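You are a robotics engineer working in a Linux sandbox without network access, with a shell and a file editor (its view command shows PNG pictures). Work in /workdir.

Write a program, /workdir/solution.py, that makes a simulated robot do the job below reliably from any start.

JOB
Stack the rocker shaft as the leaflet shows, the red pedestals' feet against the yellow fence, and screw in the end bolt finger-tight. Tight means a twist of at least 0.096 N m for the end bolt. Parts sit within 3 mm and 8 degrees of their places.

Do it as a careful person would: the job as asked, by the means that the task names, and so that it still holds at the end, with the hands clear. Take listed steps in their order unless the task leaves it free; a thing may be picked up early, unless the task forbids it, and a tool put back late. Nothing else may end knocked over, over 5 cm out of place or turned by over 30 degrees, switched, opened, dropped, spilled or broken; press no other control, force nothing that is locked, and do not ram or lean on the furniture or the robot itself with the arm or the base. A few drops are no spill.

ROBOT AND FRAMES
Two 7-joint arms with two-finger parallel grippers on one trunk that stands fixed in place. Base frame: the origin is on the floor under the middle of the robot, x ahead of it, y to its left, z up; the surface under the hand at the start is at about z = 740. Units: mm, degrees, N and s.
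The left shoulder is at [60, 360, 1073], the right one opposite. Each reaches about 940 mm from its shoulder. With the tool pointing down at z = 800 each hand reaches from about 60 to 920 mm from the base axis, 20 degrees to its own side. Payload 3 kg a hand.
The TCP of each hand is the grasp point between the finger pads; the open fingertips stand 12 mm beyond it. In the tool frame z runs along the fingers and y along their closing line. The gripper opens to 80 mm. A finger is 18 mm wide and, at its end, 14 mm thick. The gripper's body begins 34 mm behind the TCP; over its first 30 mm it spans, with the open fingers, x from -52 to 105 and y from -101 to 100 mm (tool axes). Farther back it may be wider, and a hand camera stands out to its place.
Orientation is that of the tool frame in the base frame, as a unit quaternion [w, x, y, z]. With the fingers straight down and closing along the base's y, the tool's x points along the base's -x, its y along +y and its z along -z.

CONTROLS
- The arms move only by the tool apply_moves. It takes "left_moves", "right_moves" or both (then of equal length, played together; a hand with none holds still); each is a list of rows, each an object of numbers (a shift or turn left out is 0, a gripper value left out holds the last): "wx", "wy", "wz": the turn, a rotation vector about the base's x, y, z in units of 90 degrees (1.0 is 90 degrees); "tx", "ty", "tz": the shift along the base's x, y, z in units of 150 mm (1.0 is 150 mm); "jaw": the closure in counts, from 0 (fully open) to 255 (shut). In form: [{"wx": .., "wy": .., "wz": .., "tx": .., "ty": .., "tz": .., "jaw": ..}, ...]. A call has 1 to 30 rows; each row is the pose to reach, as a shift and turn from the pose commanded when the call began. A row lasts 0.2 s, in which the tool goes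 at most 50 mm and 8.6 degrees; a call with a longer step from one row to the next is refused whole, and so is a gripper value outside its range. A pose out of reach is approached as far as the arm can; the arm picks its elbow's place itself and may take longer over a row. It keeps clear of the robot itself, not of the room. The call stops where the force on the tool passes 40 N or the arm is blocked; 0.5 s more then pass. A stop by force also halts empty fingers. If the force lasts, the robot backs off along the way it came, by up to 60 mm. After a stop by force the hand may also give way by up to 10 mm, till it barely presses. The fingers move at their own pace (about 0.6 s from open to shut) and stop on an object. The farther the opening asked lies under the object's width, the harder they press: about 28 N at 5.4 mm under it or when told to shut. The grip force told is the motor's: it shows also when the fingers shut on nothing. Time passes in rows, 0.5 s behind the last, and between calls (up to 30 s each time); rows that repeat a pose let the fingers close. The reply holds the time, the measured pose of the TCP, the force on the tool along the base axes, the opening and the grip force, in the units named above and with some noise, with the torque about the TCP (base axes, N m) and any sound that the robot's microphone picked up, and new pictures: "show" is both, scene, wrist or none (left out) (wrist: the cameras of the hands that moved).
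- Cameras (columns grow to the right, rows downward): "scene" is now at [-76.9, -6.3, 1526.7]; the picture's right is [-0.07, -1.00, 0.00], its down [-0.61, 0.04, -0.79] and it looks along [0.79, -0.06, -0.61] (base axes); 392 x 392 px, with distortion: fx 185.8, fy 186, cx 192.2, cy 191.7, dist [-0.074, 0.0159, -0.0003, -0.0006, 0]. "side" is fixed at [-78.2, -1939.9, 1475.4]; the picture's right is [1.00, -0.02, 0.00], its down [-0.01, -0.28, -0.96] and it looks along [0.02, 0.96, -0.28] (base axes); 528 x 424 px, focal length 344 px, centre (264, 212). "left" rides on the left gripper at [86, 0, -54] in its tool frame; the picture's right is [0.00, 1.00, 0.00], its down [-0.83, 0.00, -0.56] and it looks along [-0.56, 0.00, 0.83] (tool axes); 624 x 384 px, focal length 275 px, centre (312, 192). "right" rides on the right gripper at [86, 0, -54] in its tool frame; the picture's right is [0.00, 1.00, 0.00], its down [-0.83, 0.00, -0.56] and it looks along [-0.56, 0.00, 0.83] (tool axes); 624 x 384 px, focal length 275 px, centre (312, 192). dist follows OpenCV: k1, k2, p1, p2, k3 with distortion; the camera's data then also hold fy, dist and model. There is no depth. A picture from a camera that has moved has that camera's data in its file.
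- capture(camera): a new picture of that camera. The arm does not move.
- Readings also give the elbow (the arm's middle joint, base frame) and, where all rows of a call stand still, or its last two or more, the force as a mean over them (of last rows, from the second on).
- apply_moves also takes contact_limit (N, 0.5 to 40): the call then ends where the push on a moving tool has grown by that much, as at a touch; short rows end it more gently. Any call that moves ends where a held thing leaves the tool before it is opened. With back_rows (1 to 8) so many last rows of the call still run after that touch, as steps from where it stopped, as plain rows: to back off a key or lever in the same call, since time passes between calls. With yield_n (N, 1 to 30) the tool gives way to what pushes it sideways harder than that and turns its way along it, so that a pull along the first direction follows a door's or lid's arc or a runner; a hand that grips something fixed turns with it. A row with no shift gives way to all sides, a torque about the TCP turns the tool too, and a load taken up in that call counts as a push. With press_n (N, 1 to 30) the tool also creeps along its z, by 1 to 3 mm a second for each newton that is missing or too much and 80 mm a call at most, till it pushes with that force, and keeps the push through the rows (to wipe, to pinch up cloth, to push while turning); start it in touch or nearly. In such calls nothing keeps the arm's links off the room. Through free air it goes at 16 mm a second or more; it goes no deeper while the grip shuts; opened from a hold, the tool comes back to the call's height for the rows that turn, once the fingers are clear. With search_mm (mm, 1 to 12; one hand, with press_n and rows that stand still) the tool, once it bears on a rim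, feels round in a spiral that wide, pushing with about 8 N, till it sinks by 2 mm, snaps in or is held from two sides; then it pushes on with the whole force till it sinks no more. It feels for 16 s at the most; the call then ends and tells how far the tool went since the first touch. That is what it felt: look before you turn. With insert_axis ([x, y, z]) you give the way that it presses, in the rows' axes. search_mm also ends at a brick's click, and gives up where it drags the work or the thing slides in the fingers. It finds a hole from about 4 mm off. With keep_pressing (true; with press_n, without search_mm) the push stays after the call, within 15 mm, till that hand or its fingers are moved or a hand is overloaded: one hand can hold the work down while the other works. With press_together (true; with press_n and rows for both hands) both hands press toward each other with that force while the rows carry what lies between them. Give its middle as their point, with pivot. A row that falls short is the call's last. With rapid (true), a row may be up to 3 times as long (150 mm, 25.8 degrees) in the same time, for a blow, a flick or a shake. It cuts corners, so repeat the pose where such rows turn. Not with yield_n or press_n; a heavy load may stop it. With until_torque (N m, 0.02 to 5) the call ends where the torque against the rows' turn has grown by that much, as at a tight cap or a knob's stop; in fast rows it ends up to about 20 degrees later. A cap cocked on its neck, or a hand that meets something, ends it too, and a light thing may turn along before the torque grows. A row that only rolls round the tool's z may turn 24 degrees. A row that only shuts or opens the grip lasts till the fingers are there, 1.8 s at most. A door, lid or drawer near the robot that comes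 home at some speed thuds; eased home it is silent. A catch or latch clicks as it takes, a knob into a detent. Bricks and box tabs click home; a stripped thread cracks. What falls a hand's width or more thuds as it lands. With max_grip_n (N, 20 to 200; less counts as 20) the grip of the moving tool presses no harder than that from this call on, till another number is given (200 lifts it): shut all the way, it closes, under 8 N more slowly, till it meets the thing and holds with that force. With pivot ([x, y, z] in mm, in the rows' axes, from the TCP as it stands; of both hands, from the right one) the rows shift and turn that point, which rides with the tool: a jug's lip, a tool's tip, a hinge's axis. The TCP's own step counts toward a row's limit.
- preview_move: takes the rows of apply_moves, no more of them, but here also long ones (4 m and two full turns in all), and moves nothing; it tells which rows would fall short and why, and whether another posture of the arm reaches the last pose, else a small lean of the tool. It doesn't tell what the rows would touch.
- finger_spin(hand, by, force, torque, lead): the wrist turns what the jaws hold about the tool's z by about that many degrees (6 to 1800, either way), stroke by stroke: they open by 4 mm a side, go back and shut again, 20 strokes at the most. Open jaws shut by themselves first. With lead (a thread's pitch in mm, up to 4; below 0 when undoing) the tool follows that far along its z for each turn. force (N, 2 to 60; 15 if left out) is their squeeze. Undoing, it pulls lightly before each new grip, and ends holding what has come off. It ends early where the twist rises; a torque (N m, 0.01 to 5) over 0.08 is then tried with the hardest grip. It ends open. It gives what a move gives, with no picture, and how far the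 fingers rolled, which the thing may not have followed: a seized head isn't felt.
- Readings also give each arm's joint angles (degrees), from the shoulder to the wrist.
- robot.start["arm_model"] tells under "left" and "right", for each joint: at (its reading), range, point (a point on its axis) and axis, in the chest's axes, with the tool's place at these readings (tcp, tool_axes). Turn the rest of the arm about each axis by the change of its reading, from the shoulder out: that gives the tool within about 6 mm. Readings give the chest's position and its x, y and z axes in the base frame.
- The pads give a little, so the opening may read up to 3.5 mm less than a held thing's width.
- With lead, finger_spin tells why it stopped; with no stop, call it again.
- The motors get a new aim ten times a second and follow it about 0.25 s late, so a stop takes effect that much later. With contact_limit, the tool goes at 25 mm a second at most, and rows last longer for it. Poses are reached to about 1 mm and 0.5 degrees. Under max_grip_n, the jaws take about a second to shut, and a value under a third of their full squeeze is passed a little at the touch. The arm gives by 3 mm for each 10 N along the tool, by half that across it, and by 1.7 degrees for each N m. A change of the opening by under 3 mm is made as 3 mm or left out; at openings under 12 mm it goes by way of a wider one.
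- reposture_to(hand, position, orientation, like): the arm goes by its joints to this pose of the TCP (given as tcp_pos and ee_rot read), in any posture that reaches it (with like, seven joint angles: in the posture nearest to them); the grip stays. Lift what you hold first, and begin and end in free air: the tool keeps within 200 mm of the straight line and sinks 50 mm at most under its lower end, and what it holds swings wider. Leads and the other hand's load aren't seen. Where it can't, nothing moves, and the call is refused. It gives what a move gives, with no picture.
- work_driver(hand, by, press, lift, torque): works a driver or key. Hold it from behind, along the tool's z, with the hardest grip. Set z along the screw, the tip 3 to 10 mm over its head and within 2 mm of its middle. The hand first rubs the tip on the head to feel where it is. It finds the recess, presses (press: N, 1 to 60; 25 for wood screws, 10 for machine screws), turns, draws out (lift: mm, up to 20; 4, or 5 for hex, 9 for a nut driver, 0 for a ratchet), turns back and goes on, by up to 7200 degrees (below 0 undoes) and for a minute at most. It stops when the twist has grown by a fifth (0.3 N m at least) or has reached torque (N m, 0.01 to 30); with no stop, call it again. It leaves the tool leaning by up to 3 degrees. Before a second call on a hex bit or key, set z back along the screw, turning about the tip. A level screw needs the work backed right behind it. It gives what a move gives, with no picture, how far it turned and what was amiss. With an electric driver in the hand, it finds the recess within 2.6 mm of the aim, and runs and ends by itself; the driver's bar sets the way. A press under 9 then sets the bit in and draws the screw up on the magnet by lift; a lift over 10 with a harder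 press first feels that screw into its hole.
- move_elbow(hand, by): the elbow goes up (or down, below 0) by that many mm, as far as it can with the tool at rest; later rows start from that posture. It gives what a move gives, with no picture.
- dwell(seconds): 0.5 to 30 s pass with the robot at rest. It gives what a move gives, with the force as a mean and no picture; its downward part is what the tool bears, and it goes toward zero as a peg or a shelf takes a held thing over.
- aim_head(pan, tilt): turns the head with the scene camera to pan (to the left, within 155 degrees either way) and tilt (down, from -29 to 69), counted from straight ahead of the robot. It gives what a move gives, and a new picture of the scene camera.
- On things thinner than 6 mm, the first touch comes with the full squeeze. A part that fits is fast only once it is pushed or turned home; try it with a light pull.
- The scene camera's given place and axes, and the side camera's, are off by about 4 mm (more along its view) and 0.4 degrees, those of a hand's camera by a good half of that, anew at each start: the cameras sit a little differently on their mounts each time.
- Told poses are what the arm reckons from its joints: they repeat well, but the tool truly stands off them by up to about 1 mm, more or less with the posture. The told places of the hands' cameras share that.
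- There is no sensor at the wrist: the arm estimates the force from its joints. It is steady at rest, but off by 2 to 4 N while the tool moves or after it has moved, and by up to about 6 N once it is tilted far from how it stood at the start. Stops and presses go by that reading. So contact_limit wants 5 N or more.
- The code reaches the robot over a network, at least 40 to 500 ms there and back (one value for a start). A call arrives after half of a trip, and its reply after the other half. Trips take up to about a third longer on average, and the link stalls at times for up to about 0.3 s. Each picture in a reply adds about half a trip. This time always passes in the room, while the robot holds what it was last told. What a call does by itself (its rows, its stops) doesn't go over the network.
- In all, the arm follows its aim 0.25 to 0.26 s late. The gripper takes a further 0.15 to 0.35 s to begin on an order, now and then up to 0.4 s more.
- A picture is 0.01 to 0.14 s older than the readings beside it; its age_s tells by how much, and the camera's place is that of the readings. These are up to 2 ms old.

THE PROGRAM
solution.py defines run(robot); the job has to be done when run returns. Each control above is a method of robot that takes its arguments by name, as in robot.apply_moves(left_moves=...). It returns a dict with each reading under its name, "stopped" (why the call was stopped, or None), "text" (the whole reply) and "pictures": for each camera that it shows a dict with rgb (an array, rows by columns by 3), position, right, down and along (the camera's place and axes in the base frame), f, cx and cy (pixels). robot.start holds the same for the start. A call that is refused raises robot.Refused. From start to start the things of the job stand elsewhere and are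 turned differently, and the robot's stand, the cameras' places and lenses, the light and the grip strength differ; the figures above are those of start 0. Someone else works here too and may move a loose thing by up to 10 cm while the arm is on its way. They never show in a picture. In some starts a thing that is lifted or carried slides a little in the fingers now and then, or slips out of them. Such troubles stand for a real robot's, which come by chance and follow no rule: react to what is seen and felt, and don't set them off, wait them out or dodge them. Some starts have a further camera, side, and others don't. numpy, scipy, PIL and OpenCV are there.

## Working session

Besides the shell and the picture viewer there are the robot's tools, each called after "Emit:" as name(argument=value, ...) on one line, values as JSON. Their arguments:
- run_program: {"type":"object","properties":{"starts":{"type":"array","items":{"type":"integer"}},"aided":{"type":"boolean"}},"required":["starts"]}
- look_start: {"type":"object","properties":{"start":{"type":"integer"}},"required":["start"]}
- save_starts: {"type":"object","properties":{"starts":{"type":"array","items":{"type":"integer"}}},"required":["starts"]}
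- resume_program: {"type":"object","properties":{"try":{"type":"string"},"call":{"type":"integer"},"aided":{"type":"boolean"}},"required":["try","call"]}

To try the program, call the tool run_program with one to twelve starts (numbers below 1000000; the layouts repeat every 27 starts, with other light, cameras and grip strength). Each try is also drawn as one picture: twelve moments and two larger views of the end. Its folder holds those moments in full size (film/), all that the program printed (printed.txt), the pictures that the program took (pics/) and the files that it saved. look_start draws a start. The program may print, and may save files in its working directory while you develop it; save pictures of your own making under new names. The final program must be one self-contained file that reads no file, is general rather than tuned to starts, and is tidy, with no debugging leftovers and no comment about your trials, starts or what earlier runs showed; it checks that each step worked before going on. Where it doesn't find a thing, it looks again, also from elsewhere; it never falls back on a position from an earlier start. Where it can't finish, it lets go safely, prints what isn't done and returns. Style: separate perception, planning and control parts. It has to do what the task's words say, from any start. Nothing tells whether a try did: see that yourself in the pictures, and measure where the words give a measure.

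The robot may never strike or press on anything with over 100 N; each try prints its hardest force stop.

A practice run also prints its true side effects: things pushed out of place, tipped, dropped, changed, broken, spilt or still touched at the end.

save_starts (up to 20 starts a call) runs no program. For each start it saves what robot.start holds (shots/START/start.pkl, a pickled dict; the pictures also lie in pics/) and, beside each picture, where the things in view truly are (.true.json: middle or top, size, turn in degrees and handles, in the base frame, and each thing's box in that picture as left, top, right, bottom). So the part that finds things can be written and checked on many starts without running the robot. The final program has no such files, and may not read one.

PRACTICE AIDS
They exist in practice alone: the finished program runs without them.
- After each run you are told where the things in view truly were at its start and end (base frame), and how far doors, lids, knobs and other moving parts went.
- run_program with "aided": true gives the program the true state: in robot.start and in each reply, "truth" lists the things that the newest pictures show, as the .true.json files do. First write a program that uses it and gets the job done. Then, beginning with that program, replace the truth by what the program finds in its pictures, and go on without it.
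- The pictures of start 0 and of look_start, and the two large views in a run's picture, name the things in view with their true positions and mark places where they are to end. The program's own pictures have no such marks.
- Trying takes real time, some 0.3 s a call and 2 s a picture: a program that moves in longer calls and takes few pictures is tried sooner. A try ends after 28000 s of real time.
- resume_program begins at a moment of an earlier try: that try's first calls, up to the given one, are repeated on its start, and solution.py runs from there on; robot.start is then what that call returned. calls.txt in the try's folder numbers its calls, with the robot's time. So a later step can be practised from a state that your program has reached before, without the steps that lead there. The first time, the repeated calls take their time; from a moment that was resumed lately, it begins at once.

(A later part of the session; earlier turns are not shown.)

```bash
cd /workdir && cat src/e_find.py src/f_reach.py
```

```text
# ======================================================================================================
# Perception: finding the stand and the things on the table
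# ======================================================================================================

CHANCE = 0.2  # a wrong pose finds about this score somewhere
MAP_CORNER, MAP_SHAPE, MAP_CELL = np.array([315.0, -660.0]), (470, 880), 1.5


def find_stand(views):
    """The stand to within a few mm, by its yellow fence and its grey plate; None if the views don't show it."""
    fence = grid([32, 37], span(18, 9), np.arange(45, FENCE_TOP, 20))
    inner, outer = (along_outline(PLATE * scale, PLATE_TOP, 16)[0] for scale in (0.92, 1.08))
    colours = [(view.colour("yellow"), view.colour("grey")) for view in views]

    def scores(places, yaw):
        def seen(view, image, points):
            return view.lookup(image, view.project(places[:, None] + points @ rot_z(yaw).T)).mean(1)
        return np.mean([seen(view, yellow, fence) + seen(view, grey, inner) - seen(view, grey, outer)
                        for view, (yellow, grey) in zip(views, colours)], 0)

    places = grid(np.arange(450, 920, 5), span(350, 5), [TABLE])
    places = places[scores(places, 0).argmax()] + grid(span(24, 2), span(24, 2), [0])
    yaws = span(30, 3)
    table = np.array([scores(places, yaw) for yaw in yaws])
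    turn, place = np.unravel_index(table.argmax(), table.shape)
    return Thing(STAND, places[place], yaws[turn]) if table.max() > 0.4 else None


def find_shaft_end(views, stand):
    """The middle of the shaft's end face, from close views; None if they don't show it."""
    guess = Thing(SHAFT_END, stand.place + SHAFT_TOP * UP)
    guess, score = match_thing(views, guess, grid(span(8, 0.5), span(8, 0.5), span(3, 1)))
    return fit_thing(views, guess, (3, 3, 3, 0.01, 0.01)).place if score > 0.4 else None


def settle_stand(views, rough, shaft_end):
    """The stand under this end of its shaft, with its exact turn."""
    stand, _ = match_thing(views, replace(rough, place=np.r_[shaft_end[:2], TABLE]), np.zeros((1, 3)), span(5, 1))
    return replace(stand, yaw=fit_thing(views, stand, (1, 1, 1, 3, 0.01)).yaw)


def map_cells(places):
    return (np.asarray(places)[..., :2] - MAP_CORNER) / MAP_CELL


def paint(mask, outline, value=1):
    cv2.fillPoly(mask, [np.round(outline[:, ::-1] * 8).astype(np.int32)], value, shift=3)


def footprint(kind):
    """Outlines that together cover what a thing hides of the table."""
    boxes = [rectangle(min(a[0], b[0]), max(a[0], b[0]), a[1] - r, a[1] + r) for a, b, r in kind.rods if a[2] == b[2]]
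    return [outline for outline, _, _ in kind.slabs] + boxes


def grown(mask, reach):
    return cv2.distanceTransform((mask == 0).astype(np.uint8), cv2.DIST_L2, 5) <= reach / MAP_CELL


class TableMap:
    """Several views laid onto level planes, in which they agree only on what truly is at that height."""

    def __init__(self, views, stand, stacked):
        self.views, self.stand = views, stand
        self.blind = [view.finger_mask(2) for view in views]
        tall = (prism(FENCE * 1.08, 0, FENCE_TOP + 3), prism(circle(SHAFT_RADIUS + 2), 0, SHAFT_TOP + 3),
                prism(rectangle(-16, 30, -40, 30), COLLAR_TOP, COLLAR_TOP + stacked) * bool(stacked))
        for (view, blind), corners in product(zip(views, self.blind), tall):
            view.fill(blind, view.project(stand.world(corners)))

    def layers(self, image_of, z):
        """For each view its image as it lies on the plane at height z; nan where the view shows nothing."""
        layers = []
        for view, blind in zip(self.views, self.blind):
            places = np.c_[view.eye[:2] + rectangle(-30, 30, -30, 30), np.full(4, z)]
            warp = cv2.getPerspectiveTransform(map_cells(places)[:, ::-1].astype(np.float32), view.project(places).astype(np.float32))
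            image = np.where(blind, np.nan, image_of(view)).astype(np.float32)
            layers.append(cv2.warpPerspective(image, warp, MAP_SHAPE[::-1], borderValue=np.nan,
                                              flags=cv2.INTER_LINEAR | cv2.WARP_INVERSE_MAP))
        return np.sort(layers, 0)

    def agreed(self, image_of, z, share):
        """The value that this share of the views, of those that see the place, stays under."""
        layers = self.layers(image_of, z)
        rank = np.maximum(np.isfinite(layers).sum(0, keepdims=True) - 1, 0) * share
        low, high = (np.take_along_axis(layers, step(rank).astype(int), 0)[0] for step in (np.floor, np.ceil))
        return np.nan_to_num((low + high) / 2)

    def colour(self, name, z):
        solid = self.agreed(lambda view: view.colour("any"), z, 0.1)
        return solid if name == "any" else np.minimum(solid, self.agreed(lambda view: view.colour(name), z, 0.7))

    def best_views(self, place, count=4):
        """The nearest views that have a clear sight of this place."""
        spots = place + grid(span(20, 10), span(20, 10), [10])

        def cost(pair):
            view, blind = pair
            return np.linalg.norm(view.eye - place) + 1000 * np.mean(~view.lookup(blind == 0, view.project(spots)))
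        pairs = sorted(zip(self.views, self.blind), key=cost)
        return [view for view, _ in pairs[:count] if cost((view, _)) < cost(pairs[0]) + 300]

    def sample(self, image_of, points):
        """For each view that sees most of these points, the median of its image there."""
        values = []
        for view, blind in zip(self.views, self.blind):
            pixels = view.project(points)
            seen = view.lookup(blind == 0, pixels)
            if seen.mean() > 0.6:
                values.append(np.median(view.lookup(image_of(view), pixels)[seen]))
        return np.array(values or [0.0])


def template(kind, yaw):
    """Weights that sum up a colour map over the thing, less the same over a band round it."""
    reach = int((max(np.linalg.norm(outline, axis=1).max() for outline in footprint(kind)) + 9) / MAP_CELL)
    body, bore = (np.zeros((2 * reach + 1,) * 2, np.uint8) for _ in range(2))
    for outline in footprint(kind):
        paint(body, outline @ rot_z(yaw)[:2, :2].T / MAP_CELL + reach)
    if kind.bore:
        paint(bore, circle(kind.bore - 1) / MAP_CELL + reach)
    inside = ~grown(1 - body, 1.6) & (bore == 0) | (body > 0) & (bore == 0) & kind.round
    band = grown(body, 7) & ~grown(body, 1.6)
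    return (inside / inside.sum() - band / band.sum()).astype(np.float32)


def search(image, kind, z, least):
    """The places in a colour map where a thing of this kind may lie, and how well it stands out there; best first."""
    yaws = [0] if kind.round or kind is BOLT else np.arange(0, 180, 2) if kind is RACK else np.arange(0, 360, 6)
    templates = [template(kind, yaw) for yaw in yaws]
    reach, found = len(templates[0]), []
    _, _, boxes, _ = cv2.connectedComponentsWithStats(grown(image > 0.4, 5).astype(np.uint8))
    for left, top, width, height, area in boxes[1:]:
        if area < 0.5 * np.sum(templates[0] > 0):
            continue
        corner = np.maximum([top - reach // 2, left - reach // 2], 0)
        patch = image[corner[0]:top + height + reach // 2, corner[1]:left + width + reach // 2]
        scores = np.array([cv2.filter2D(patch, -1, weights, borderType=cv2.BORDER_CONSTANT) for weights in templates])
        best = scores.max(0)
        for row, column in np.argwhere((best == cv2.dilate(best, np.ones((9, 9)))) & (best > least)):
            place = np.r_[MAP_CORNER + MAP_CELL * (corner + [row, column]), z]
            found.append((Thing(kind, place, wrap(yaws[scores[:, row, column].argmax()])), best[row, column]))
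    return sorted(found, key=lambda trial: -trial[1])


def covered_by(thing):
    mask = np.zeros(MAP_SHAPE, np.uint8)
    for outline in footprint(thing.kind) if thing.upright else [None]:
        corners = map_cells(thing.world(thing.kind.corners if outline is None else prism(outline, 0, 0)))
        paint(mask, corners[ConvexHull(corners).vertices])
    return mask > 0


def find_surroundings(table_map):
    """The part of the map that is not table top, and points along the feet of the leaflets."""
    solid = (table_map.colour("any", TABLE) > 0.5) & ~grown(covered_by(table_map.stand), 25)
    unseen = np.isnan(table_map.layers(lambda view: view.light, TABLE)[0]) & ~grown(covered_by(table_map.stand), 25)
    large = cv2.morphologyEx(cv2.medianBlur((solid | unseen).astype(np.uint8), 5), cv2.MORPH_OPEN, np.ones((61, 61)),
                             borderType=cv2.BORDER_REPLICATE)
    first = int(map_cells(table_map.stand.place)[0])
    behind = (large * solid)[first:]
    feet = [(first + behind[:, column].argmax(), column) for column in range(0, MAP_SHAPE[1], 3)
            if behind[:, column].any() and not behind[:40, column].any()]
    return large > 0, MAP_CORNER + MAP_CELL * np.reshape(feet, (-1, 2))


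def confirm(views, rough):
    """The pose that the edges in these views give to a roughly placed thing, and how well edges and colour agree."""
    kind = rough.kind
    turns = span(3, 1.5) if kind is RACK else span(12, 6) if not rough.upright else \
        [0] if kind.round else span(24, 12) if kind is BOLT else span(12, 6)
    thing, _ = match_thing(views, rough, grid(span(9, 1.5), span(9, 1.5), [0]), turns)
    thing, score = match_thing(views, thing, grid(span(1, 0.5), span(1, 0.5), [0]), np.array(turns) / 4,
                               span(7, 7) if thing.leaning else [0])
    return thing, score * ramp(colour_share(views, thing), 0.2, 0.45)


def likeliest(views, trials):
    """These poses of one thing with their scores, in order: one that explains more edges counts for more."""
    def weight(thing, score):
        return (score - CHANCE) * np.sqrt(sum(len(visible_edges(thing, view.eye)[0]) for view in views))
    return sorted(trials, key=lambda trial: -weight(*trial))


def any_pose(views, kind, spot):
    """The best of all the poses in which a thing may lie on about this spot."""
    shifts = grid(span(14, 2), span(14, 2), [0])
    trials = [match_thing(views[:2], resting(kind, spot, yaw, *fall), shifts) for fall in ((0, 0), *kind.falls)
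              for yaw in range(-180, 180, 360 if kind.round and not fall[0] else 15)]
    return likeliest(views, [confirm(views, thing) for thing, _ in likeliest(views[:2], trials)[:5]])[0]


class Finder:
    """Explains the table map thing by thing."""

    def __init__(self, table_map, surroundings, refuted):
        self.map, self.refuted = table_map, refuted
        behind = int(map_cells(table_map.stand.place)[0] + 60 / MAP_CELL)
        border = grown(surroundings, 40)
        border[behind:] = grown(np.maximum.accumulate(surroundings[behind:]), 6)
        border = np.pad(border[:-35, 35:-35], ((0, 35), (35, 35)), constant_values=True)
        self.floors = {TABLE: ~(border | grown(covered_by(table_map.stand), 1.5))}
        self.things = []

    def keep_best(self, trials, count, least):
        kept = []
        for thing, score in sorted(trials, key=lambda trial: -trial[1]):
            if len(kept) < count and score > least and self.floors[thing.floor][covered_by(thing)].mean() > 0.55:
                thing.score = score
                kept.append(thing)
                for free in self.floors.values():
                    free &= ~grown(covered_by(thing), 2)
        self.things += kept
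        return kept

    def collect(self, kind, count, height):
        """Keep up to `count` things of this kind; they show best at this height above what they lie on."""
        if count <= 0:
            return []
        images = {floor: self.map.colour(kind.colour if floor == TABLE else kind.colour.replace("any", "grey"), floor + height)
                  for floor in self.floors}

        def roughs(shape, least, most):
            return [(rough, contrast, self.map.best_views(rough.place)) for floor, image in images.items()
                    for rough, contrast in search(image * self.floors[floor], shape, floor, least)[:most]]

        trials = [confirm(views, rough) for rough, _, views in roughs(kind, 0.25 if kind.round else 0.4, 3 * count + 3)]
        kept = self.keep_best(trials, count, kind.sure)
        if len(kept) < count:  # one may have fallen over, so any blot of its colour is worth a try
            trials = []
            for rough, contrast, views in roughs(SPRING, 0.15, count - len(kept) + 1 + len(self.refuted)):
                thing, score = any_pose(views, kind, rough.place)
                if all(np.linalg.norm(thing.spot - spot) > 20 for spot in self.refuted):
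                    trials.append((thing, score + contrast / 2))
            kept += self.keep_best(trials, count - len(kept), 0.35)
        return kept

    def top(self, channel, thing, radius):
        """What each view shows in this channel on a circle round the bore."""
        points = thing.middle + np.c_[circle(radius), np.full(24, thing.kind.height / 2)]
        return self.map.sample(lambda view: getattr(view, channel), points)

    def collect_from_pegs(self, rack):
        self.floors[TABLE + RACK_TOP] = grown(covered_by(rack), 14)
        for place in rack.world(PEGS):
            views, shifts = self.map.best_views(place), grid(span(3, 0.5), span(3, 0.5), [0])
            peg = Thing(RING, place)
            duller = np.median(self.top("warm", peg, 20)) - np.median(self.top("warm", peg, 10)) > 0.06
            thing, score = match_thing(views, Thing(WASHER if duller else RING, place), shifts)
            thing.score = score
            if score > thing.kind.sure:
                self.things.append(thing)
                self.floors[TABLE + RACK_TOP] &= ~grown(covered_by(thing), 6)

    def tell_rockers_apart(self, rockers, blacks, silvers):
        """Glare can make a black rocker look pale, so each counts as dark as its darkest view."""
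        shades = [self.top("light", rocker, 9.8).min() for rocker in rockers]
        for rank, index in enumerate(np.argsort(shades)):
            black = rank < blacks if len(rockers) == blacks + silvers else shades[index] < -0.32
            rockers[index].kind = BLACK_ROCKER if black else SILVER_ROCKER


def find_things(table_map, surroundings, wanted, refuted=()):
    """The rack, and of each kind as many parts as the list `wanted` holds, if the map shows so many.

    Near the `refuted` spots a faint likeness doesn't count."""
    finder = Finder(table_map, surroundings, refuted)
    finder.collect(PEDESTAL, wanted.count(PEDESTAL), 18)
    for rack in finder.collect(RACK, 1, 12):
        finder.collect_from_pegs(rack)
    finder.collect(SPRING, wanted.count(SPRING), 15)
    blacks, silvers = wanted.count(BLACK_ROCKER), wanted.count(SILVER_ROCKER)
    finder.tell_rockers_apart(finder.collect(BLACK_ROCKER, blacks + silvers, 12), blacks, silvers)
    for kind, height in ((BANJO, 9), (RING, 4), (BOLT, 14), (WASHER, 4)):
        finder.collect(kind, wanted.count(kind) - sum(thing.kind is kind for thing in finder.things), height)
    return finder.things

# ======================================================================================================
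# Planning: what an arm reaches and what it would touch
# ======================================================================================================

SIDE = {"left": 1, "right": -1}
# Boxes in the right tool's frame that hold the gripper's body, its plug, its camera with the bracket, and
# the handle on the wrist.  The left hand is its mirror image.
BODY_BOXES = np.array([((-22, 22), (-102, 102), (-108, -34)), ((-52, -22), (-17, 17), (-78, -38)),
                       ((77, 106), (-14, 14), (-76, -44)), ((22, 85), (-8, 8), (-108, -66)),
                       ((-38, 38), (-90, 0), (-146, -106))], float)
FINGER_GAP, BODY_GAP, ARM_GAP = 1.2, 4.0, 6.0  # what each should keep from anything
WRIST_HEIGHT, WRIST_OFFSET, ARM_LENGTH = 212.0, 88.0, 716.0
OTHER_ARM = 340.0  # from the middle plane to an arm that is parked
AMPLE = 30.0       # more room than this isn't counted


class ArmModel:
    """The kinematics of one arm.  Like the robot, it follows a path with the least change of its joints."""

    def __init__(self, start, hand):
        model, chest = start["arm_model"][hand], np.array(start["chest axes"], float).T
        origin = np.array(start["chest position"], float)
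        self.hand, self.zero, self.limits = hand, np.array(model["at"]), np.array(model["range"]) + [4, -4]
        self.limits[3, 0] = 34  # the elbow stays bent
        self.points, self.tcp = (np.array(model[name]) @ chest.T + origin for name in ("point", "tcp"))
        self.shoulder = self.points[1]
        self.lines = np.array([unit(chest @ axis) for axis in model["axis"]])
        self.axes = Rotation.from_matrix(chest @ np.array(model["tool_axes"]).T).as_matrix()
        self.inward = -SIDE[hand] * np.sign(self.lines[5, 1])
        self.forward = np.sign(self.lines[4] @ (self.points[5] - self.points[3]))

    def frames(self, joints):
        turns = Rotation.from_rotvec(self.lines * (joints - self.zero)[:, None], degrees=True).as_matrix()
        turn, shift, points, lines = np.eye(3), np.zeros(3), [], []
        for point, line, own in zip(self.points, self.lines, turns):
            points.append(turn @ point + shift)
            lines.append(turn @ line)
            turn = turn @ own
            shift = points[-1] - turn @ point
        return turn @ self.tcp + shift, turn @ self.axes, np.array(points), np.array(lines)

    def follow(self, joints, pose):
        """The joints with which it arrives at a nearby pose, and spheres that hold the arm there; None if it can't."""
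        goal, free = tool_axes(*pose[3:]), np.ones(7)
        for _ in range(14):
            tcp, axes, points, lines = self.frames(joints)
            turn = goal @ axes.T
            miss = np.r_[(pose[:3] - tcp) / 300, (turn - turn.T)[[2, 0, 1], [1, 2, 0]] / 2]
            if np.abs(miss).max() < 0.004:
                return joints, self.spheres(pose, points[5], -self.forward * lines[4], self.inward * lines[5])
            slopes = np.vstack([np.cross(lines, tcp - points).T / 300, lines.T]) * free
            change = slopes.T @ np.linalg.solve(slopes @ slopes.T + 0.0005 * np.eye(6), miss)
            joints = np.clip(joints + np.degrees(change) / max(1, np.abs(change).max() / 0.4), *self.limits.T)
            free[4] = joints[4] not in self.limits[4]  # the elbow makes up for a forearm that is at its stop
        return None

    def stretched(self, pose):
        """How much reach it has to spare at a far pose, and spheres that roughly hold the arm there."""
        along = tool_axes(*pose[3:])[:, 2]
        top = pose[:3] - WRIST_HEIGHT * along
        across = unit(np.cross(along, self.shoulder - top))
        wrist = top + WRIST_OFFSET * np.cross(across, along)
        spheres = self.spheres(pose, wrist, unit(self.shoulder - wrist), -SIDE[self.hand] * across)
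        return ARM_LENGTH - np.linalg.norm(self.shoulder - wrist), spheres

    @staticmethod
    def spheres(pose, wrist, back, inward):
        forearm = np.array([(0, 0), (0, 45), (0, 78), (70, 85), (140, 70), (210, 15), (280, 0), (384, 0)]) @ [back, inward]
        flange = tool_point(pose, np.outer([125, 165, 205, 245], -UP))
        return np.vstack([wrist + forearm, flange]), np.array([55, 56, 52, 42, 44, 62, 60, 110, 47, 46, 46, 48])


def mirrored(boxes):
    return np.stack([boxes[:, 0], -boxes[:, 1, ::-1], boxes[:, 2]], 1)


def hand_boxes(hand, opening):
    """Boxes that hold the fingers (the first six) and the rest of the hand, and the gap that each should keep."""
    finger = np.array(FINGER_BOXES, float) + [[0], [opening / 2], [0]]
    boxes = np.vstack([finger, mirrored(finger), BODY_BOXES if hand == "right" else mirrored(BODY_BOXES)])
    return boxes, np.r_[[FINGER_GAP] * 6, [BODY_GAP] * len(BODY_BOXES)]


def hand_depths(hand, pose, opening):
    """How far each box of the hand, with its gap, reaches below the TCP."""
    boxes, gaps = hand_boxes(hand, opening)
    return (boxes * -tool_axes(*pose[3:])[2][:, None]).max(2).sum(1) + gaps


def bulk(thing):
    return thing.world({RACK: RACK_BULK, STAND: STAND_BULK}.get(thing.kind, thing.kind).cloud)


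def leaflet_bulk(feet):
    """Points on the faces of the leaflets, and some way behind them."""
    rises = np.outer(np.arange(0, LEAFLET_HEIGHT + 1, 11), [LEAFLET_LEAN, 0, 1])
    faces = np.c_[feet[::2], np.full(len(feet[::2]), TABLE)][:, None] + rises
    return np.vstack([faces.reshape(-1, 3), *(faces[::2, ::2].reshape(-1, 3) + [depth, 0, 0] for depth in (20, 40, 60))])


class Obstacles:
    """The table and some of what stands on it, as points.  Room is what is left beyond the gaps to be kept."""

    def __init__(self, clouds):
        self.points = np.vstack(clouds)
        self.tree = cKDTree(self.points)

    def hand_room(self, hand, pose, opening):
        axes = tool_axes(*pose[3:])
        boxes, gaps = hand_boxes(hand, opening)
        near = (self.points[self.tree.query_ball_point(pose[:3] - 70 * axes[:, 2], 145)] - pose[:3]) @ axes
        beyond = np.abs(near[:, None] - boxes.mean(2)) - np.ptp(boxes, axis=2) / 2
        distances = np.linalg.norm(np.maximum(beyond, 0), axis=2) + np.minimum(beyond.max(2), 0)
        return min((distances - gaps).min(initial=AMPLE), pose[2] - hand_depths(hand, pose, opening).max() - TABLE)

    def arm_room(self, hand, centres, radii):
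        distances = np.min([self.tree.query(centres)[0], centres[:, 2] - TABLE, SIDE[hand] * centres[:, 1] + OTHER_ARM], 0)
        return (distances - radii).min() - ARM_GAP

    def distance(self, points):
        return self.tree.query(points)[0].min()

    def trace(self, model, joints, stops, opening, load=None, least=-0.01, about=(0, 0, 0)):
        """The joints at the end of a way through these poses and the least room on it; None if that is under `least`.

        `load` holds points of a carried thing in the tool frame."""
        room = AMPLE
        for start, end in zip(stops, stops[1:]):
            for pose in between(start, end, 25, 15, about):
                reached = model.follow(joints, pose)
                if reached is None:
                    return None
                joints, spheres = reached
                room = min(room, self.arm_room(model.hand, *spheres), self.hand_room(model.hand, pose, opening))
                if load is not None:
                    room = min(room, self.distance(tool_point(pose, load)) - BODY_GAP)
                if room < least:
                    return None
        return joints, room
```

```bash
cd /workdir && cat src/g_plan.py
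```

```text
# ======================================================================================================
# Planning: holds
# ======================================================================================================

MIDDLE_YAW = {"left": -72.0, "right": 72.0}  # of what each wrist can turn


@dataclass(frozen=True, eq=False)
class Hold:
    """How a hand meets a part: this point of the part's frame lies at this point of the tool's frame."""
    point: tuple
    at: tuple
    width: float          # of the part between the pads
    turn: float = 180.0   # the hand's yaw less the part's
    pitch: float = 0.0    # the hand's, when the part is upright
    roll: float = 0.0
    opening: float = 80.0

    def pose(self, thing, near_yaw):
        yaw = near_yaw + wrap(thing.yaw + self.turn - near_yaw)
        return hand_pose(thing.world(self.point), (yaw, self.pitch - self.lean(thing), self.roll), self.at)

    def lean(self, thing):
        return np.cos(np.radians(self.turn)) * thing.tilt

    def part(self, kind, pose):
        """The part that a hand at this pose, with the hold's own pitch, has in its fingers."""
        spin = 180 - self.turn
        return Thing(kind, tool_point(pose, self.at) - rot_z(pose[3] - self.turn) @ self.point, pose[3] - 180, 0, spin)

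    def as_found(self, thing, pose, width):
        """The hold in which a hand at this pose truly has its part."""
        at = (thing.world(self.point) - pose[:3]) @ tool_axes(*pose[3:])
        return replace(self, at=at, width=width, turn=pose[3] - thing.yaw - thing.spin, pitch=self.pitch - thing.tilt)

    def is_like(self, other, kind):
        """Whether it is as good as the other hold.  The bolt has to lie on the axis about which the wrist spins."""
        if kind is BOLT:
            return np.hypot(*self.at[:2]) < 1.5 and self.at[2] < 13 and abs(self.pitch) < 5
        slid = np.linalg.norm(np.subtract(self.at, other.at))
        return slid < 4.5 and abs(wrap(self.turn - other.turn)) < 12 and abs(self.pitch - other.pitch) < 15

    def turned(self, thing, turn, pitch, **changes):
        """This hold with the hand at that pitch as the thing lies now."""
        hold = replace(self, turn=turn, **changes)
        return replace(hold, pitch=pitch + hold.lean(thing))


def around(middles, offsets):
    return tuple(middle + offset for offset in offsets for middle in middles)


ANY_TURN = tuple(range(0, 360, 15))
ROCKER_GRIPS = ((Hold((4, -5, 7), (0, 0, 6.5), 68.1), (180, 0)),
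                (Hold((0, 0, 7), (0, 0, 6.5), 24.4), around((90, 270), (0, -15, 15))))
# For each kind its grips with the turns that suit them.  The first one takes a part down the shaft.
GRIPS = {
    BLACK_ROCKER: ROCKER_GRIPS,
    SILVER_ROCKER: ROCKER_GRIPS,
    PEDESTAL: ((Hold((25.5, 0, 8.5), (7.5, 0, 9.5), 37.3), (180,)),
               (Hold((22, 0, 9), (0, 0, 6.5), 37.3), (0, 180)),
               (Hold((8.5, 0, 9), (0, 0, 6.5), 42.5), (90, 270))),
    BANJO: ((Hold((0, 0, 5), (0, 0, 8.5), 25.8), around((180, 0), (0, -20, 20, -40, 40))),),
    SPRING: ((Hold((0, 0, 10), (0, 0, 5), 20.2), ANY_TURN),),
    RING: ((Hold((0, 0, 2.5), (0, 0, 5.5), 21.6), ANY_TURN),),
    WASHER: ((Hold((0, 0, 2), (0, 0, 9), 26.5), ANY_TURN),),
    BOLT: ((Hold((0, 0, 17), (0, 0, 9), 17.5), tuple(range(30, 360, 60))),),
}
SHAFT_PITCHES, CARRY_PITCHES = (0, -15), (0, -12, 10, -24, 20, -35, -44)
PITCH_RANGE = (-43, 26)  # of a hand whose fingers are down on the table
MOST_TURN = 77           # of a part that is picked up there, and let go of a little higher
# How a part on the shaft is turned straight: two fingertips push a rocker square, or pinch the banjo's nipple.
ROCKER_SQUARING = Hold((-10.4, -2.5, 7), (0, 0, 10), 34, 193.5, opening=34)
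SQUARING = {BLACK_ROCKER: ROCKER_SQUARING, SILVER_ROCKER: ROCKER_SQUARING, BANJO: Hold((-15.5, 0, 7), (0, 0, 12), 0, opening=60)}


def shaft_grips(thing):
    """The grips, turns and pitches with which a thing can go straight to its place in the stack."""
    grip, turns = GRIPS[thing.kind][0]
    if thing.leaning:
        yield grip, 0, -thing.tilt
    elif thing.upright:
        for pitch in SHAFT_PITCHES[:1 if thing.kind is BOLT else None]:
            yield from ((grip, turn, pitch) for turn in (turns if thing.kind.round or thing.kind is BOLT else turns[:1]))


def righting(thing):
    """The next tilt toward upright at which a thing comes to rest, and the nearest to it that one turn of the hand gives."""
    rest = max([0, *(tilt for tilt, spin in thing.kind.falls if abs(spin - thing.spin) < 45 and tilt < thing.tilt - 30)])
    return rest, max(rest, thing.tilt - MOST_TURN + 10 * (rest == 0))


def carry_grips(thing, tilt):
    """The grips, turns and pitches with which a thing can be let go of elsewhere at this tilt."""
    if thing.upright:
        for pitch, (grip, turns) in product(CARRY_PITCHES, GRIPS[thing.kind]):
            yield from ((grip, turn, pitch) for turn in turns)
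        return
    across = (rot_z(-thing.spin) @ [0, 1, 0])
    low, high = np.sort(thing.kind.corners @ across)[[0, -1]]
    middle = thing.kind.cloud.mean(0) * [1, 1, 0] + thing.kind.height / 2 * UP
    grip = Hold(middle + ((low + high) / 2 - middle @ across) * across, (0, 0, 6), high - low - 1)
    spare = max(0, np.ptp(PITCH_RANGE) - (thing.tilt - tilt))
    for share in (0.5, 0.1, 0.9, 0.3, 0.7) if spare else (0,):
        yield grip, 0, PITCH_RANGE[0] + share * spare
        yield grip, 180, PITCH_RANGE[1] - share * spare


def clear_of_floor(hand, hold, thing):
    """The hold, taken nearer to the fingertips if they would else touch what the thing lies on."""
    pose = hold.pose(thing, 0)
    lift = max(0, min(thing.floor, TABLE + RACK_TOP) + hand_depths(hand, pose, hold.opening)[:6].max() - pose[2])
    return replace(hold, at=hold.at - lift * tool_axes(*pose[3:])[2])


def pressing_points(thing, way):
    """Points of the thing's frame where a fingertip can press on it to drag it that way, the handiest first."""
    way = np.asarray(way, float)
    if not thing.upright:
        return [(np.r_[thing.middle[:2], thing.world(thing.kind.corners)[:, 2].max()] - thing.place) @ thing.axes]
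    if thing.kind is SPRING:  # it would tip over unless it is held down by its trailing rim
        return [-8.5 * way @ thing.axes + thing.kind.height * UP]
    points = []
    for outline, _, top in thing.kind.slabs[-1 if thing.kind is BOLT else 0:]:
        outward = outline - outline.mean(0)
        inset = outline - 4.5 * outward / np.linalg.norm(outward, axis=1, keepdims=True)
        points.append(np.c_[inset, np.full(len(inset), top)])
    points = np.vstack(points)
    best = [np.argmax(thing.world(points) @ rot_z(angle) @ way) for angle in (0, -50, 50)]
    return list(points[list(dict.fromkeys(best))])


def pressing_hold(thing, point, yaw, pitch, roll, opening):
    """The hold in which the lowest corner of the fingers is on that point of the thing."""
    opening = np.clip(opening, 0, 80)
    corners = grid([-8.5, 8.5], [-opening / 2 - 14.5, opening / 2 + 14.5], [11])
    corner = corners[(corners @ tool_axes(yaw, pitch, roll)[2]).argmin()]
    return Hold(point, corner, 0, roll=roll, opening=opening).turned(thing, yaw - thing.yaw, pitch)


# ======================================================================================================
# Planning: actions
# ======================================================================================================

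TRANSIT = TABLE + SHAFT_TOP + 40  # a TCP this high takes the hand and its load over everything
HOVER, NEAR = 90.0, 35.0          # heights over a part from which the hand looks at it
POSTURE = np.array([-10.0, 18, 46, 110, -55, 38, -112])  # at the post: the elbow out, so that the wrist can swing low
ABOVE = 9.0                       # the height over the shaft's end from which a part is fed on
SQUEEZE = -5.0                    # the room that a slow hand may make do with, if there is no other way


@dataclass
class Action:
    """A hand's visit to a part, to stack it, to carry it off or to drag it off."""
    purpose: str
    hand: str
    thing: Thing
    hold: Hold
    way: list             # from the hand's post to above the part
    room: float           # the least on that way
    pose: np.ndarray      # at the part
    joints: np.ndarray    # at the part
    target: Thing = None  # where the part ends, if on the table
    onward: list = None   # from the part to its target


@dataclass
class Threading:
    """The poses that take a held part onto the shaft and down to its seat."""
    target: Thing
    above: np.ndarray
    on: np.ndarray
    swing: list
    release: np.ndarray
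    away: np.ndarray


class Planner:
    def __init__(self, models, scene):
        self.models, self.scene = models, scene
        self.postures = {hand: (models[hand].follow(POSTURE, self.post(hand)) or [POSTURE])[0] for hand in HANDS}
        self.joints = dict(self.postures)  # of each arm as it last stood at its post

    def post(self, hand):
        """Where a hand starts and ends each action: before the shaft's end, its camera looking straight down."""
        stand = self.scene.stand
        return np.r_[stand.world([-75, 0, TRANSIT - TABLE]), stand.yaw - 180 * SIDE[hand], -CAMERA_TILT, 0]

    def obstacles(self, without=None, parts=True):
        scene = self.scene
        things = [scene.stand, *scene.stack, *(thing for thing in scene.things if parts or thing.kind is RACK)]
        return Obstacles([leaflet_bulk(scene.leaflets), *(bulk(thing) for thing in things if thing is not without)])

    def hands_for(self, thing):
        return sorted(HANDS, key=lambda hand: np.linalg.norm(self.models[hand].shoulder - thing.place))

    # ---- ways ----

    def ways_up(self, hand, pose):
        """Ways from a pose near the table to the hand's post."""
        inward = unit((self.models[hand].shoulder - pose[:3]) * [1, 1, 0])
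        backward = -tool_axes(*pose[3:])[:, 2] * [1, 1, 0]
        hub = np.array([520, 220 * SIDE[hand], TRANSIT, pose[3], 0, 0])
        for shift in (0 * inward, 250 * backward, 70 * inward, 120 * np.array([0, SIDE[hand], 0]), 140 * inward):
            top = at_height(moved(pose, shift), max(TRANSIT, pose[2]))
            yield [pose, top, self.post(hand)]
            yield [pose, top, hub, self.post(hand)]

    def way_home(self, hand, joints, pose, opening):
        """The roomiest way to the post from wherever the hand is, and its room."""
        obstacles, best = self.obstacles(), ([at_height(pose, max(TRANSIT, pose[2])), self.post(hand)], -AMPLE)
        for first in (pose, moved(pose, NEAR * UP), moved(pose, HOVER * UP), moved(pose, -60 * tool_axes(*pose[3:])[:, 2])):
            start = obstacles.trace(self.models[hand], joints, [pose, first], opening, least=SQUEEZE)
            for way in self.ways_up(hand, first) if start else ():
                traced = obstacles.trace(self.models[hand], start[0], way, opening, least=best[1] + 2)
                if traced:
                    best = way, min(traced[1], start[1])
                if best[1] > AMPLE / 2:
                    return best
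        return best

    def visit(self, purpose, hand, thing, hold, obstacles, least=-0.01):
        """The action that brings the hand to this hold, or None if there is no way."""
        model, pose = self.models[hand], hold.pose(thing, MIDDLE_YAW[hand])
        if model.stretched(pose)[0] < 0 or obstacles.hand_room(hand, pose, hold.opening) < least:
            return None
        hover = moved(pose, HOVER * UP)
        load = None if purpose == "drag" else (bulk(thing) - pose[:3]) @ tool_axes(*pose[3:])
        for way in self.ways_up(hand, hover):
            above = obstacles.trace(model, self.joints[hand], way[::-1], hold.opening, load, least)
            if above:
                down = obstacles.trace(model, above[0], [hover, pose], hold.opening, least=least)
                return down and Action(purpose, hand, thing, hold, way[::-1], above[1], pose, down[0])
        return None

    def room_at(self, action, pose, joints, start):
        """The room on an action's last stretch, if it goes from `start` to this pose; None if there is too little."""
        obstacles, model = self.obstacles(action.thing), self.models[action.hand]
        traced = obstacles.trace(model, joints, [start, moved(pose, 22 * UP), pose], action.hold.opening,
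                                 least=(SQUEEZE if action.purpose == "drag" else 0) - 1)
        return traced and traced[1]

    def gripping(self, purpose, thing, grips, obstacles):
        """The actions that take a thing with one of these grips, roughly the safest first."""
        holds = []
        for hand, (rank, (grip, turn, pitch)), margin in product(self.hands_for(thing), enumerate(grips), (14, 7)):
            hold = grip.turned(thing, turn, pitch, opening=min(80, grip.width + margin))
            hold = clear_of_floor(hand, hold, thing)
            pose = hold.pose(thing, MIDDLE_YAW[hand])
            reach = self.models[hand].stretched(pose)[0]
            if reach > 0 and hold.at[2] < 11.6 and obstacles.hand_room(hand, pose, hold.opening) > -0.01:
                room = obstacles.hand_room(hand, moved(pose, 6 * UP), hold.opening)
                awkward = abs(pose[3] - 1.7 * MIDDLE_YAW[hand]) / 40 + max(0, 60 - reach) / 10
                holds.append((abs(pitch) / 4 - min(room, 6) - margin / 2 + awkward + rank / 100, hand, hold))
        for _, hand, hold in sorted(holds, key=lambda entry: entry[0])[:30]:
            action = self.visit(purpose, hand, thing, hold, obstacles)
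            if action:
                yield action

    # ---- stacking ----

    def threading(self, hand, kind, hold):
        """How a part in this hold goes from the hand's post to its seat; None if it can't."""
        scene, model, end = self.scene, self.models[hand], self.scene.shaft_ends[hand]
        obstacles, post = self.obstacles(), self.post(hand)
        bottom = end[2] - 2.5 if kind is BOLT else scene.seat + end[2] - TABLE - SHAFT_TOP
        # The last two are taken from the side, where no rocker arm lies under the fingers.
        facing = post[3] + 90 * SIDE[hand] * (kind in (WASHER, BOLT))
        yaw = facing - hold.turn if kind.round or kind is BOLT else scene.stand.yaw
        target = Thing(kind, np.r_[end[:2], bottom], yaw)
        seated = hold.pose(target, facing)

        def pose(rise, pitch=hold.pitch):
            return hand_pose(target.world(hold.point) + rise * UP, (seated[3], pitch, 0), hold.at)

        def clear(pose, away):
            return min(obstacles.hand_room(hand, *state) for state in product((pose, moved(pose, away / 3)), (hold.width, hold.opening))) >= 0

        top = end[2] - bottom
        swung, backward = -84 if kind is PEDESTAL else -75, rot_z(seated[3]) @ [60, 0, 15]
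        for pitch, away, most in ((hold.pitch, 40 * UP, 11), (swung, backward, 50)):
            for fall in np.arange(0.5, min(most, max(top - 2, 1)), 1.2):
                release = pose(fall, pitch)
                if not clear(release, away):
                    continue
                depth = max(top - min(9.5 + kind.height, 17 + kind.height / 2), fall)
                swing = [] if pitch == hold.pitch else [pose(depth, pitch - 4), pose(depth, pitch)]
                plan = Threading(target, pose(top + ABOVE), pose(depth), swing, release, moved(release, away))
                stops = [post, at_height(plan.above, TRANSIT), plan.on, *swing[1:], release]
                down = obstacles.trace(model, self.joints[hand], stops, hold.width, about=hold.at)
                if down and obstacles.trace(model, down[0], [release, plan.away, post], hold.opening):
                    return plan
                if not obstacles.trace(model, self.joints[hand], stops[:-1], hold.width, about=hold.at):
                    break
        return None

    def squaring(self, hand, thing):
        """The poses from which, and at which, the fingertips turn a stacked part straight; None if they can't."""
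        hold, obstacles, post = SQUARING[thing.kind], self.obstacles(thing), self.post(hand)
        thing = replace(thing, place=np.r_[self.scene.shaft_ends[hand][:2], thing.place[2]])
        for pitch, rise in product((-82, -75, -68), range(0, 10, 2)):
            pose = moved(replace(hold, pitch=pitch).pose(thing, post[3]), rise * UP)
            ready = moved(pose, rot_z(pose[3]) @ [45, 0, 10])
            if obstacles.hand_room(hand, pose, hold.opening) >= 0 and \
                    obstacles.trace(self.models[hand], self.joints[hand], [post, ready, pose], hold.opening):
                return ready, pose
        return None

    def stacking(self, thing, obstacles):
        """An action that takes this part straight to the shaft, or None."""
        known = {}
        for action in self.gripping("stack", thing, list(shaft_grips(thing)), obstacles):
            key = action.hand, action.hold.pitch
            if key not in known:
                known[key] = self.threading(action.hand, thing.kind, action.hold)
            if known[key]:
                return action
        return None

    # ---- making room ----

    def free_spots(self, hand, thing):
        """Places on the table with room all round, those handy for this hand first."""
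        spots = self.scene.spots
        spots = spots[spots[:, 0] < self.scene.stand.place[0] - 90]
        room = self.obstacles(thing).tree.query(spots)[0]
        cost = np.linalg.norm(spots[:, :2] - [510, 170 * SIDE[hand]], axis=1) + 8 * np.maximum(75 - room, 0)
        chosen = []
        for spot in spots[np.argsort(cost)]:
            if len(chosen) < 3 and all(np.linalg.norm(spot - other) > 90 for other in chosen):
                chosen.append(spot)
        return chosen

    def handy(self, thing, obstacles):
        """Whether a part that lies so could be stacked at once, or else be turned toward upright."""
        if any(shaft_grips(thing)):
            return bool(self.stacking(thing, obstacles))
        return any(self.gripping("carry", thing, list(carry_grips(thing, righting(thing)[1])), obstacles))

    def setting_down(self, hand, thing, hold, tilts, joints, starts, obstacles):
        """Where a held thing can be put so that it is easy to take again, and the way there from one of the starts.

        `tilts` tells how it is to come to rest, and how it is to be let go of."""
        model, around_it = self.models[hand], self.obstacles(thing)
        yaws = sorted(range(0, 360, 45), key=lambda yaw: abs(wrap(yaw + hold.turn - starts[0][0][3])))
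        for spot, yaw in product(self.free_spots(hand, thing), yaws):
            target, let_go = (resting(thing.kind, spot, yaw, tilt, thing.spin) for tilt in tilts)
            pose = hold.pose(let_go, MIDDLE_YAW[hand])
            pose = moved(pose, max(0.5, TABLE + hand_depths(hand, pose, hold.opening).max() - pose[2]) * UP)
            hover = moved(pose, HOVER * UP)
            load = (bulk(let_go) - pose[:3]) @ tool_axes(*pose[3:])
            if around_it.hand_room(hand, pose, hold.opening) < -0.01:
                continue
            for start, top in product(starts, (hover, at_height(hover, TRANSIT))):
                over = obstacles.trace(model, joints, [*start, top, hover], hold.width, load)
                if over and around_it.trace(model, over[0], [hover, pose], hold.opening):
                    if self.handy(target, around_it):
                        return target, [*start, top, hover, pose]
                    break
        return None

    def putting_aside(self, hand, thing, hold):
        """The same for a hand at its post."""
        tilts = righting(thing) if abs(hold.pitch - hold.lean(replace(thing, tilt=righting(thing)[1])) + 10) < 45 else (thing.tilt,) * 2
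        return self.setting_down(hand, thing, hold, tilts, self.joints[hand], [[self.post(hand)]], self.obstacles())

    def carrying(self, thing, obstacles):
        """Actions that carry a part to a free place.  Those that turn a fallen one toward upright come first."""
        for tilts, turn in product(dict.fromkeys([righting(thing), (thing.tilt,) * 2]), (0, 90, 45, 90) if thing.on_its_head else (0,)):
            thing.yaw += turn  # on its head the bolt is round, so it can be tipped to any side
            for action in islice(self.gripping("carry", thing, list(carry_grips(thing, tilts[1])), obstacles), 6):
                joints = self.models[action.hand].follow(action.joints, action.way[-1])
                starts = [action.way[:-2:-1], action.way[:-3:-1], action.way[:0:-1]]
                found = joints and self.setting_down(action.hand, thing, action.hold, tilts, joints[0], starts, obstacles)
                if found:
                    yield replace(action, target=found[0], onward=found[1])

    def pressing(self, hand, thing, obstacles):
        """Holds in which a fingertip is on a part, found by a search for the roomiest pose; with their room."""
        model = self.models[hand]

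        def room(point, values):
            hold = pressing_hold(thing, point, *values)
            pose = hold.pose(thing, MIDDLE_YAW[hand])
            reach, spheres = model.stretched(pose)
            return min(reach - 2, obstacles.hand_room(hand, pose, hold.opening) if reach > -40 else 0, obstacles.arm_room(hand, *spheres))

        def cost(values, point):
            return -min(room(point, values), 10) + np.abs(values[1:3]).sum() / 50 + max(0, abs(values[0] - MIDDLE_YAW[hand]) - 165)

        trials = grid(MIDDLE_YAW[hand] + span(160, 20), np.arange(-55, 35, 14), span(48, 12) + 3, [0, 80])
        points = pressing_points(thing, [0, SIDE[hand], 0])
        starts = sorted(((cost(values, point), values, point) for point in points for values in trials), key=lambda trial: trial[0])
        tried = []
        for _, values, point in starts:
            if len(tried) < 8 and all(np.abs(values - other).max() > 25 for other in tried):
                tried.append(values)
                simplex = values + np.r_[np.zeros((1, 4)), 7 * np.eye(4)]
                best = minimize(cost, values, (point,), "Nelder-Mead", options=dict(initial_simplex=simplex, maxfev=160)).x
                yield room(point, best), hand, pressing_hold(thing, point, *best)

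    def dragging(self, thing, obstacles):
        """Actions that drag a part out of a corner where the fingers can't close on it."""
        hands = HANDS if thing.floor == TABLE else ()
        holds = [entry for hand in hands for entry in self.pressing(hand, thing, obstacles) if entry[0] > SQUEEZE]
        shifts = sorted(grid([0, -25, -50, -80, 20], [150, 120, 90, 60, 35], [0]), key=lambda shift: 0.6 * shift[0] - shift[1])
        cloud = bulk(thing)
        for room, hand, hold in sorted(holds, key=lambda entry: -entry[0]):
            least = max(min(room - 3, 0), SQUEEZE)
            action = self.visit("drag", hand, thing, hold, obstacles, least)
            for shift in np.multiply(shifts, [1, SIDE[hand], 0]) if action else ():
                onward = [action.pose, moved(action.pose, shift), moved(action.pose, shift + NEAR * UP)]
                gap = min(obstacles.distance(cloud + share * shift) for share in np.linspace(0.05, 1, 20))
                if gap > min(3, obstacles.distance(cloud) - 1) and obstacles.trace(self.models[hand], action.joints, onward, hold.opening, least=least):
                    yield replace(action, target=replace(thing, place=thing.place + shift), onward=onward)
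                    break

    def in_the_way(self, action):
        """The loose parts that the hand, or the part that it drags, would touch."""
        hand, hold, thing = action.hand, action.hold, action.thing
        stops = [action.way[-1], *(action.onward if action.purpose == "drag" else [action.pose])]
        shift = action.target.place - thing.place if action.purpose == "drag" else 0
        swept = np.vstack([bulk(thing) + share * shift for share in np.linspace(0, 1, 20)])
        found = []
        for other in self.scene.things:
            if other is not thing and other.kind is not RACK:
                alone = Obstacles([bulk(other)])
                if alone.distance(swept) < 3 * (action.purpose == "drag") or \
                        not alone.trace(self.models[hand], action.joints, [action.pose, *stops], hold.opening, least=SQUEEZE * 0.2):
                    found.append(other)
        return found

    def freeing(self, thing, waiting=()):
        """The next action that helps to get this part into the open: on the part itself or on one in its way."""
        action = next(self.carrying(thing, self.obstacles(thing)), None)
        if action:
            return action
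        fixed, options = self.obstacles(thing, parts=False), []
        for action in chain(islice(self.carrying(thing, fixed), 2), islice(self.dragging(thing, fixed), 4)):
            blockers = self.in_the_way(action)
            if not blockers:
                return action
            options.append(blockers)
            if action.purpose == "carry" and not waiting:
                break
        for blocker in dict.fromkeys(chain(*sorted(options, key=len))):
            action = blocker not in waiting and len(waiting) < 3 and self.freeing(blocker, (*waiting, thing))
            if action:
                return action
        return None

    def cornered(self):
        """The parts behind the stand, which get harder to reach as the stack grows; the outermost first."""
        stand = self.scene.stand
        places = {thing: (thing.middle - stand.place) @ stand.axes for thing in self.scene.things if thing.kind is not RACK}
        return sorted((thing for thing, (x, y, _) in places.items() if x > 55 and abs(y) < 75), key=lambda thing: -abs(places[thing][1]))

    def next_action(self, kind):
        """What to do next so that a part of this kind gets onto the shaft; None if nothing helps."""
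        for thing in self.cornered() if not self.scene.stack else ():
            action = self.freeing(thing)
            if action:
                return action
        # Parts at the front go first: they are in the way of the hand while the stack is low.
        things = sorted((thing for thing in self.scene.things if thing.kind is kind),
                        key=lambda thing: np.linalg.norm(thing.place - self.scene.stand.world([-150, 0, 0])))
        actions = chain((self.stacking(thing, self.obstacles(thing)) for thing in things), map(self.freeing, things))
        return next(filter(None, actions), None)
```

```bash
cd /workdir && cat src/h_arm.py; cat t20.py
```

```text
# ======================================================================================================
# Control: one arm
# ======================================================================================================

FREE_STEP, CARRY_STEP, TURN_STEP = 45.0, 30.0, 8.0  # per row of a call


class Arm:
    """Moves one hand through poses and keeps track of its readings."""

    def __init__(self, robot, hand):
        self.robot, self.hand = robot, hand
        self.reply = robot.start
        self.mount_error = np.zeros(6)
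        self.pose = np.zeros(6)
        self.take_measured_pose()

    def reading(self, name):
        return np.array(self.reply[f"{self.hand}_{name}"], float)

    @property
    def opening(self):
        return float(self.reading("grip_width"))

    @property
    def joints(self):
        return self.reading("joint angles")

    def measured(self):
        axes = Rotation.from_quat(np.roll(self.reading("ee_rot"), -1)).as_matrix()
        yaw = self.pose[3] + wrap(np.degrees(np.arctan2(-axes[0, 1], axes[1, 1])) - self.pose[3])
        pitch, roll = np.degrees([np.arctan2(-axes[2, 0], -axes[2, 2]), np.arcsin(axes[2, 1])])
        return np.r_[self.reading("tcp_pos"), yaw, pitch, roll], axes

    def take_measured_pose(self):
        self.pose, self.axes = self.measured()

    def play(self, poses, opening=None, look=False, **options):
        """Run one row for each pose.  Tells whether the hand got to the end."""
        for first in range(0, len(poses), 30):
            chunk, rows = poses[first:first + 30], []
            for pose in chunk:
                turn = Rotation.from_matrix(tool_axes(*pose[3:]) @ self.axes.T).as_rotvec(degrees=True)
                values = np.r_[(pose[:3] - self.pose[:3]) / 150, turn / 90]
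                rows.append(dict(zip(("tx", "ty", "tz", "wx", "wy", "wz"), map(float, values))))
                if opening is not None:
                    rows[-1]["jaw"] = float(np.clip(255 * (1 - opening / 80), 0, 255))
            show = "wrist" if look and first + 30 >= len(poses) else "none"
            self.reply = self.robot.apply_moves(**{self.hand + "_moves": rows}, show=show, **options)
            began = self.pose
            self.pose, self.axes = chunk[-1].copy(), tool_axes(*chunk[-1][3:])
            miss = self.measured()[0] - self.pose
            if self.reply["stopped"] or np.linalg.norm(miss[:3]) > 7 or np.abs(miss[3:]).max() > 4:
                place = self.reading("tcp_pos")
                self.pose = min([began, *chunk], key=lambda pose: np.linalg.norm(pose[:3] - place))
                self.take_measured_pose()
                return False
        return True

    def move(self, *stops, step=FREE_STEP, turn=TURN_STEP, about=(0, 0, 0), rest=0, **options):
        poses = [self.pose]
        for stop in stops:
            poses += between(poses[-1], stop, step, turn, about)
        return self.play(poses[1:] + poses[-1:] * rest, **options)

    def settle(self, pose, **options):
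        """In free air, take out what is left between the measured pose and this one."""
        self.take_measured_pose()
        return self.move(pose, rest=1, **options)

    def set_opening(self, opening, look=False):
        self.play([self.pose], opening, look)
        return self.opening

    def reposture(self, joints):
        """Take the posture that is nearest to these joints, if the robot finds a way to."""
        orientation = np.roll(Rotation.from_matrix(self.axes).as_quat(), 1)
        with suppress(self.robot.Refused):
            self.reply = self.robot.reposture_to(hand=self.hand, position=self.pose[:3].tolist(),
                                                 orientation=orientation.tolist(), like=joints.tolist())
            self.take_measured_pose()

    def spin(self, angle, torque, lead):
        """Screw in what is between the fingers.  Tells why that stopped early, if it did."""
        self.reply = self.robot.finger_spin(hand=self.hand, by=angle, force=15, torque=torque, lead=lead)
        self.take_measured_pose()
        return self.reply["stopped"]

    def view(self):
        """The picture of the last reply, or else a new one."""
        if self.hand not in (self.reply.get("pictures") or {}):
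            self.play([self.pose], look=True)
        return View(self.reply, self.hand, self.mount_error)
# offline dry run of the planner
from dev import *
from sol import *
import sol, time, sys
from multiprocessing import Pool
BOLTS={4:([457,-131],-70,109),15:([515,-263],21,109),6:([549,-460],0,180),9:([552,-334],0,180)}
def setup(s):
    sc=scene(s); st=start(s); m={h:ArmModel(st,h) for h in HANDS}; P=Planner(m,sc); ob=P.obstacles()
    for t in sc.things:
        if t.kind is BOLT and s in BOLTS: p,y,tl=BOLTS[s]; b=resting(BOLT,np.r_[p,740.],y,tl); t.place,t.yaw,t.tilt,t.spin=b.place,b.yaw,b.tilt,0
    return P
def one(s):
    t0=time.time(); P=setup(s); sc=P.scene; o=[]; n=0
    for kind in (*STACK,BOLT):
        while True:
            a=P.next_action(kind); n+=1
            if a is None or n>45: return f'{s} FAIL {kind.name} {[(t.place-sc.stand.place).round() for t in sc.things if t.kind is kind]} '+' '.join(o)+f' t={time.time()-t0:.0f}'
            sc.things.remove(a.thing); k=a.thing.kind.name.split()[-1][:2]
            if a.purpose=='stack':
                th=P.threading(a.hand,kind,a.hold); sc.stack.append(th.target)
                fall=tool_point(th.release,a.hold.at)[2]-th.target.world(a.hold.point)[2]
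                if V: o.append(f'{k}{a.hand[0]}{a.hold.pitch:.0f}{"s" if th.swing else ""}/{fall:.0f}')
                break
            if a.target.upright: a.target=resting(a.target.kind,a.target.spot*[1,1,0]+[0,0,740],a.target.yaw)
            sc.things.append(a.target)
            o.append(f'[{a.purpose[0]}{k}{a.hand[0]}'+(f' {(a.thing.place-sc.stand.place)[:2].round()} r{a.room:.0f}' if a.purpose=='drag' else f'{a.pose[4]:.0f}'+(f'>{a.target.tilt}' if a.thing.tilt else ''))+']')
    return f'{s} ok '+''.join(o)+f' t={time.time()-t0:.0f}'
V=0
if __name__=='__main__':
  with Pool(2) as p:
    for l in p.imap(one,list(map(int,sys.argv[1:])) or range(27)): print(l,flush=True)
```

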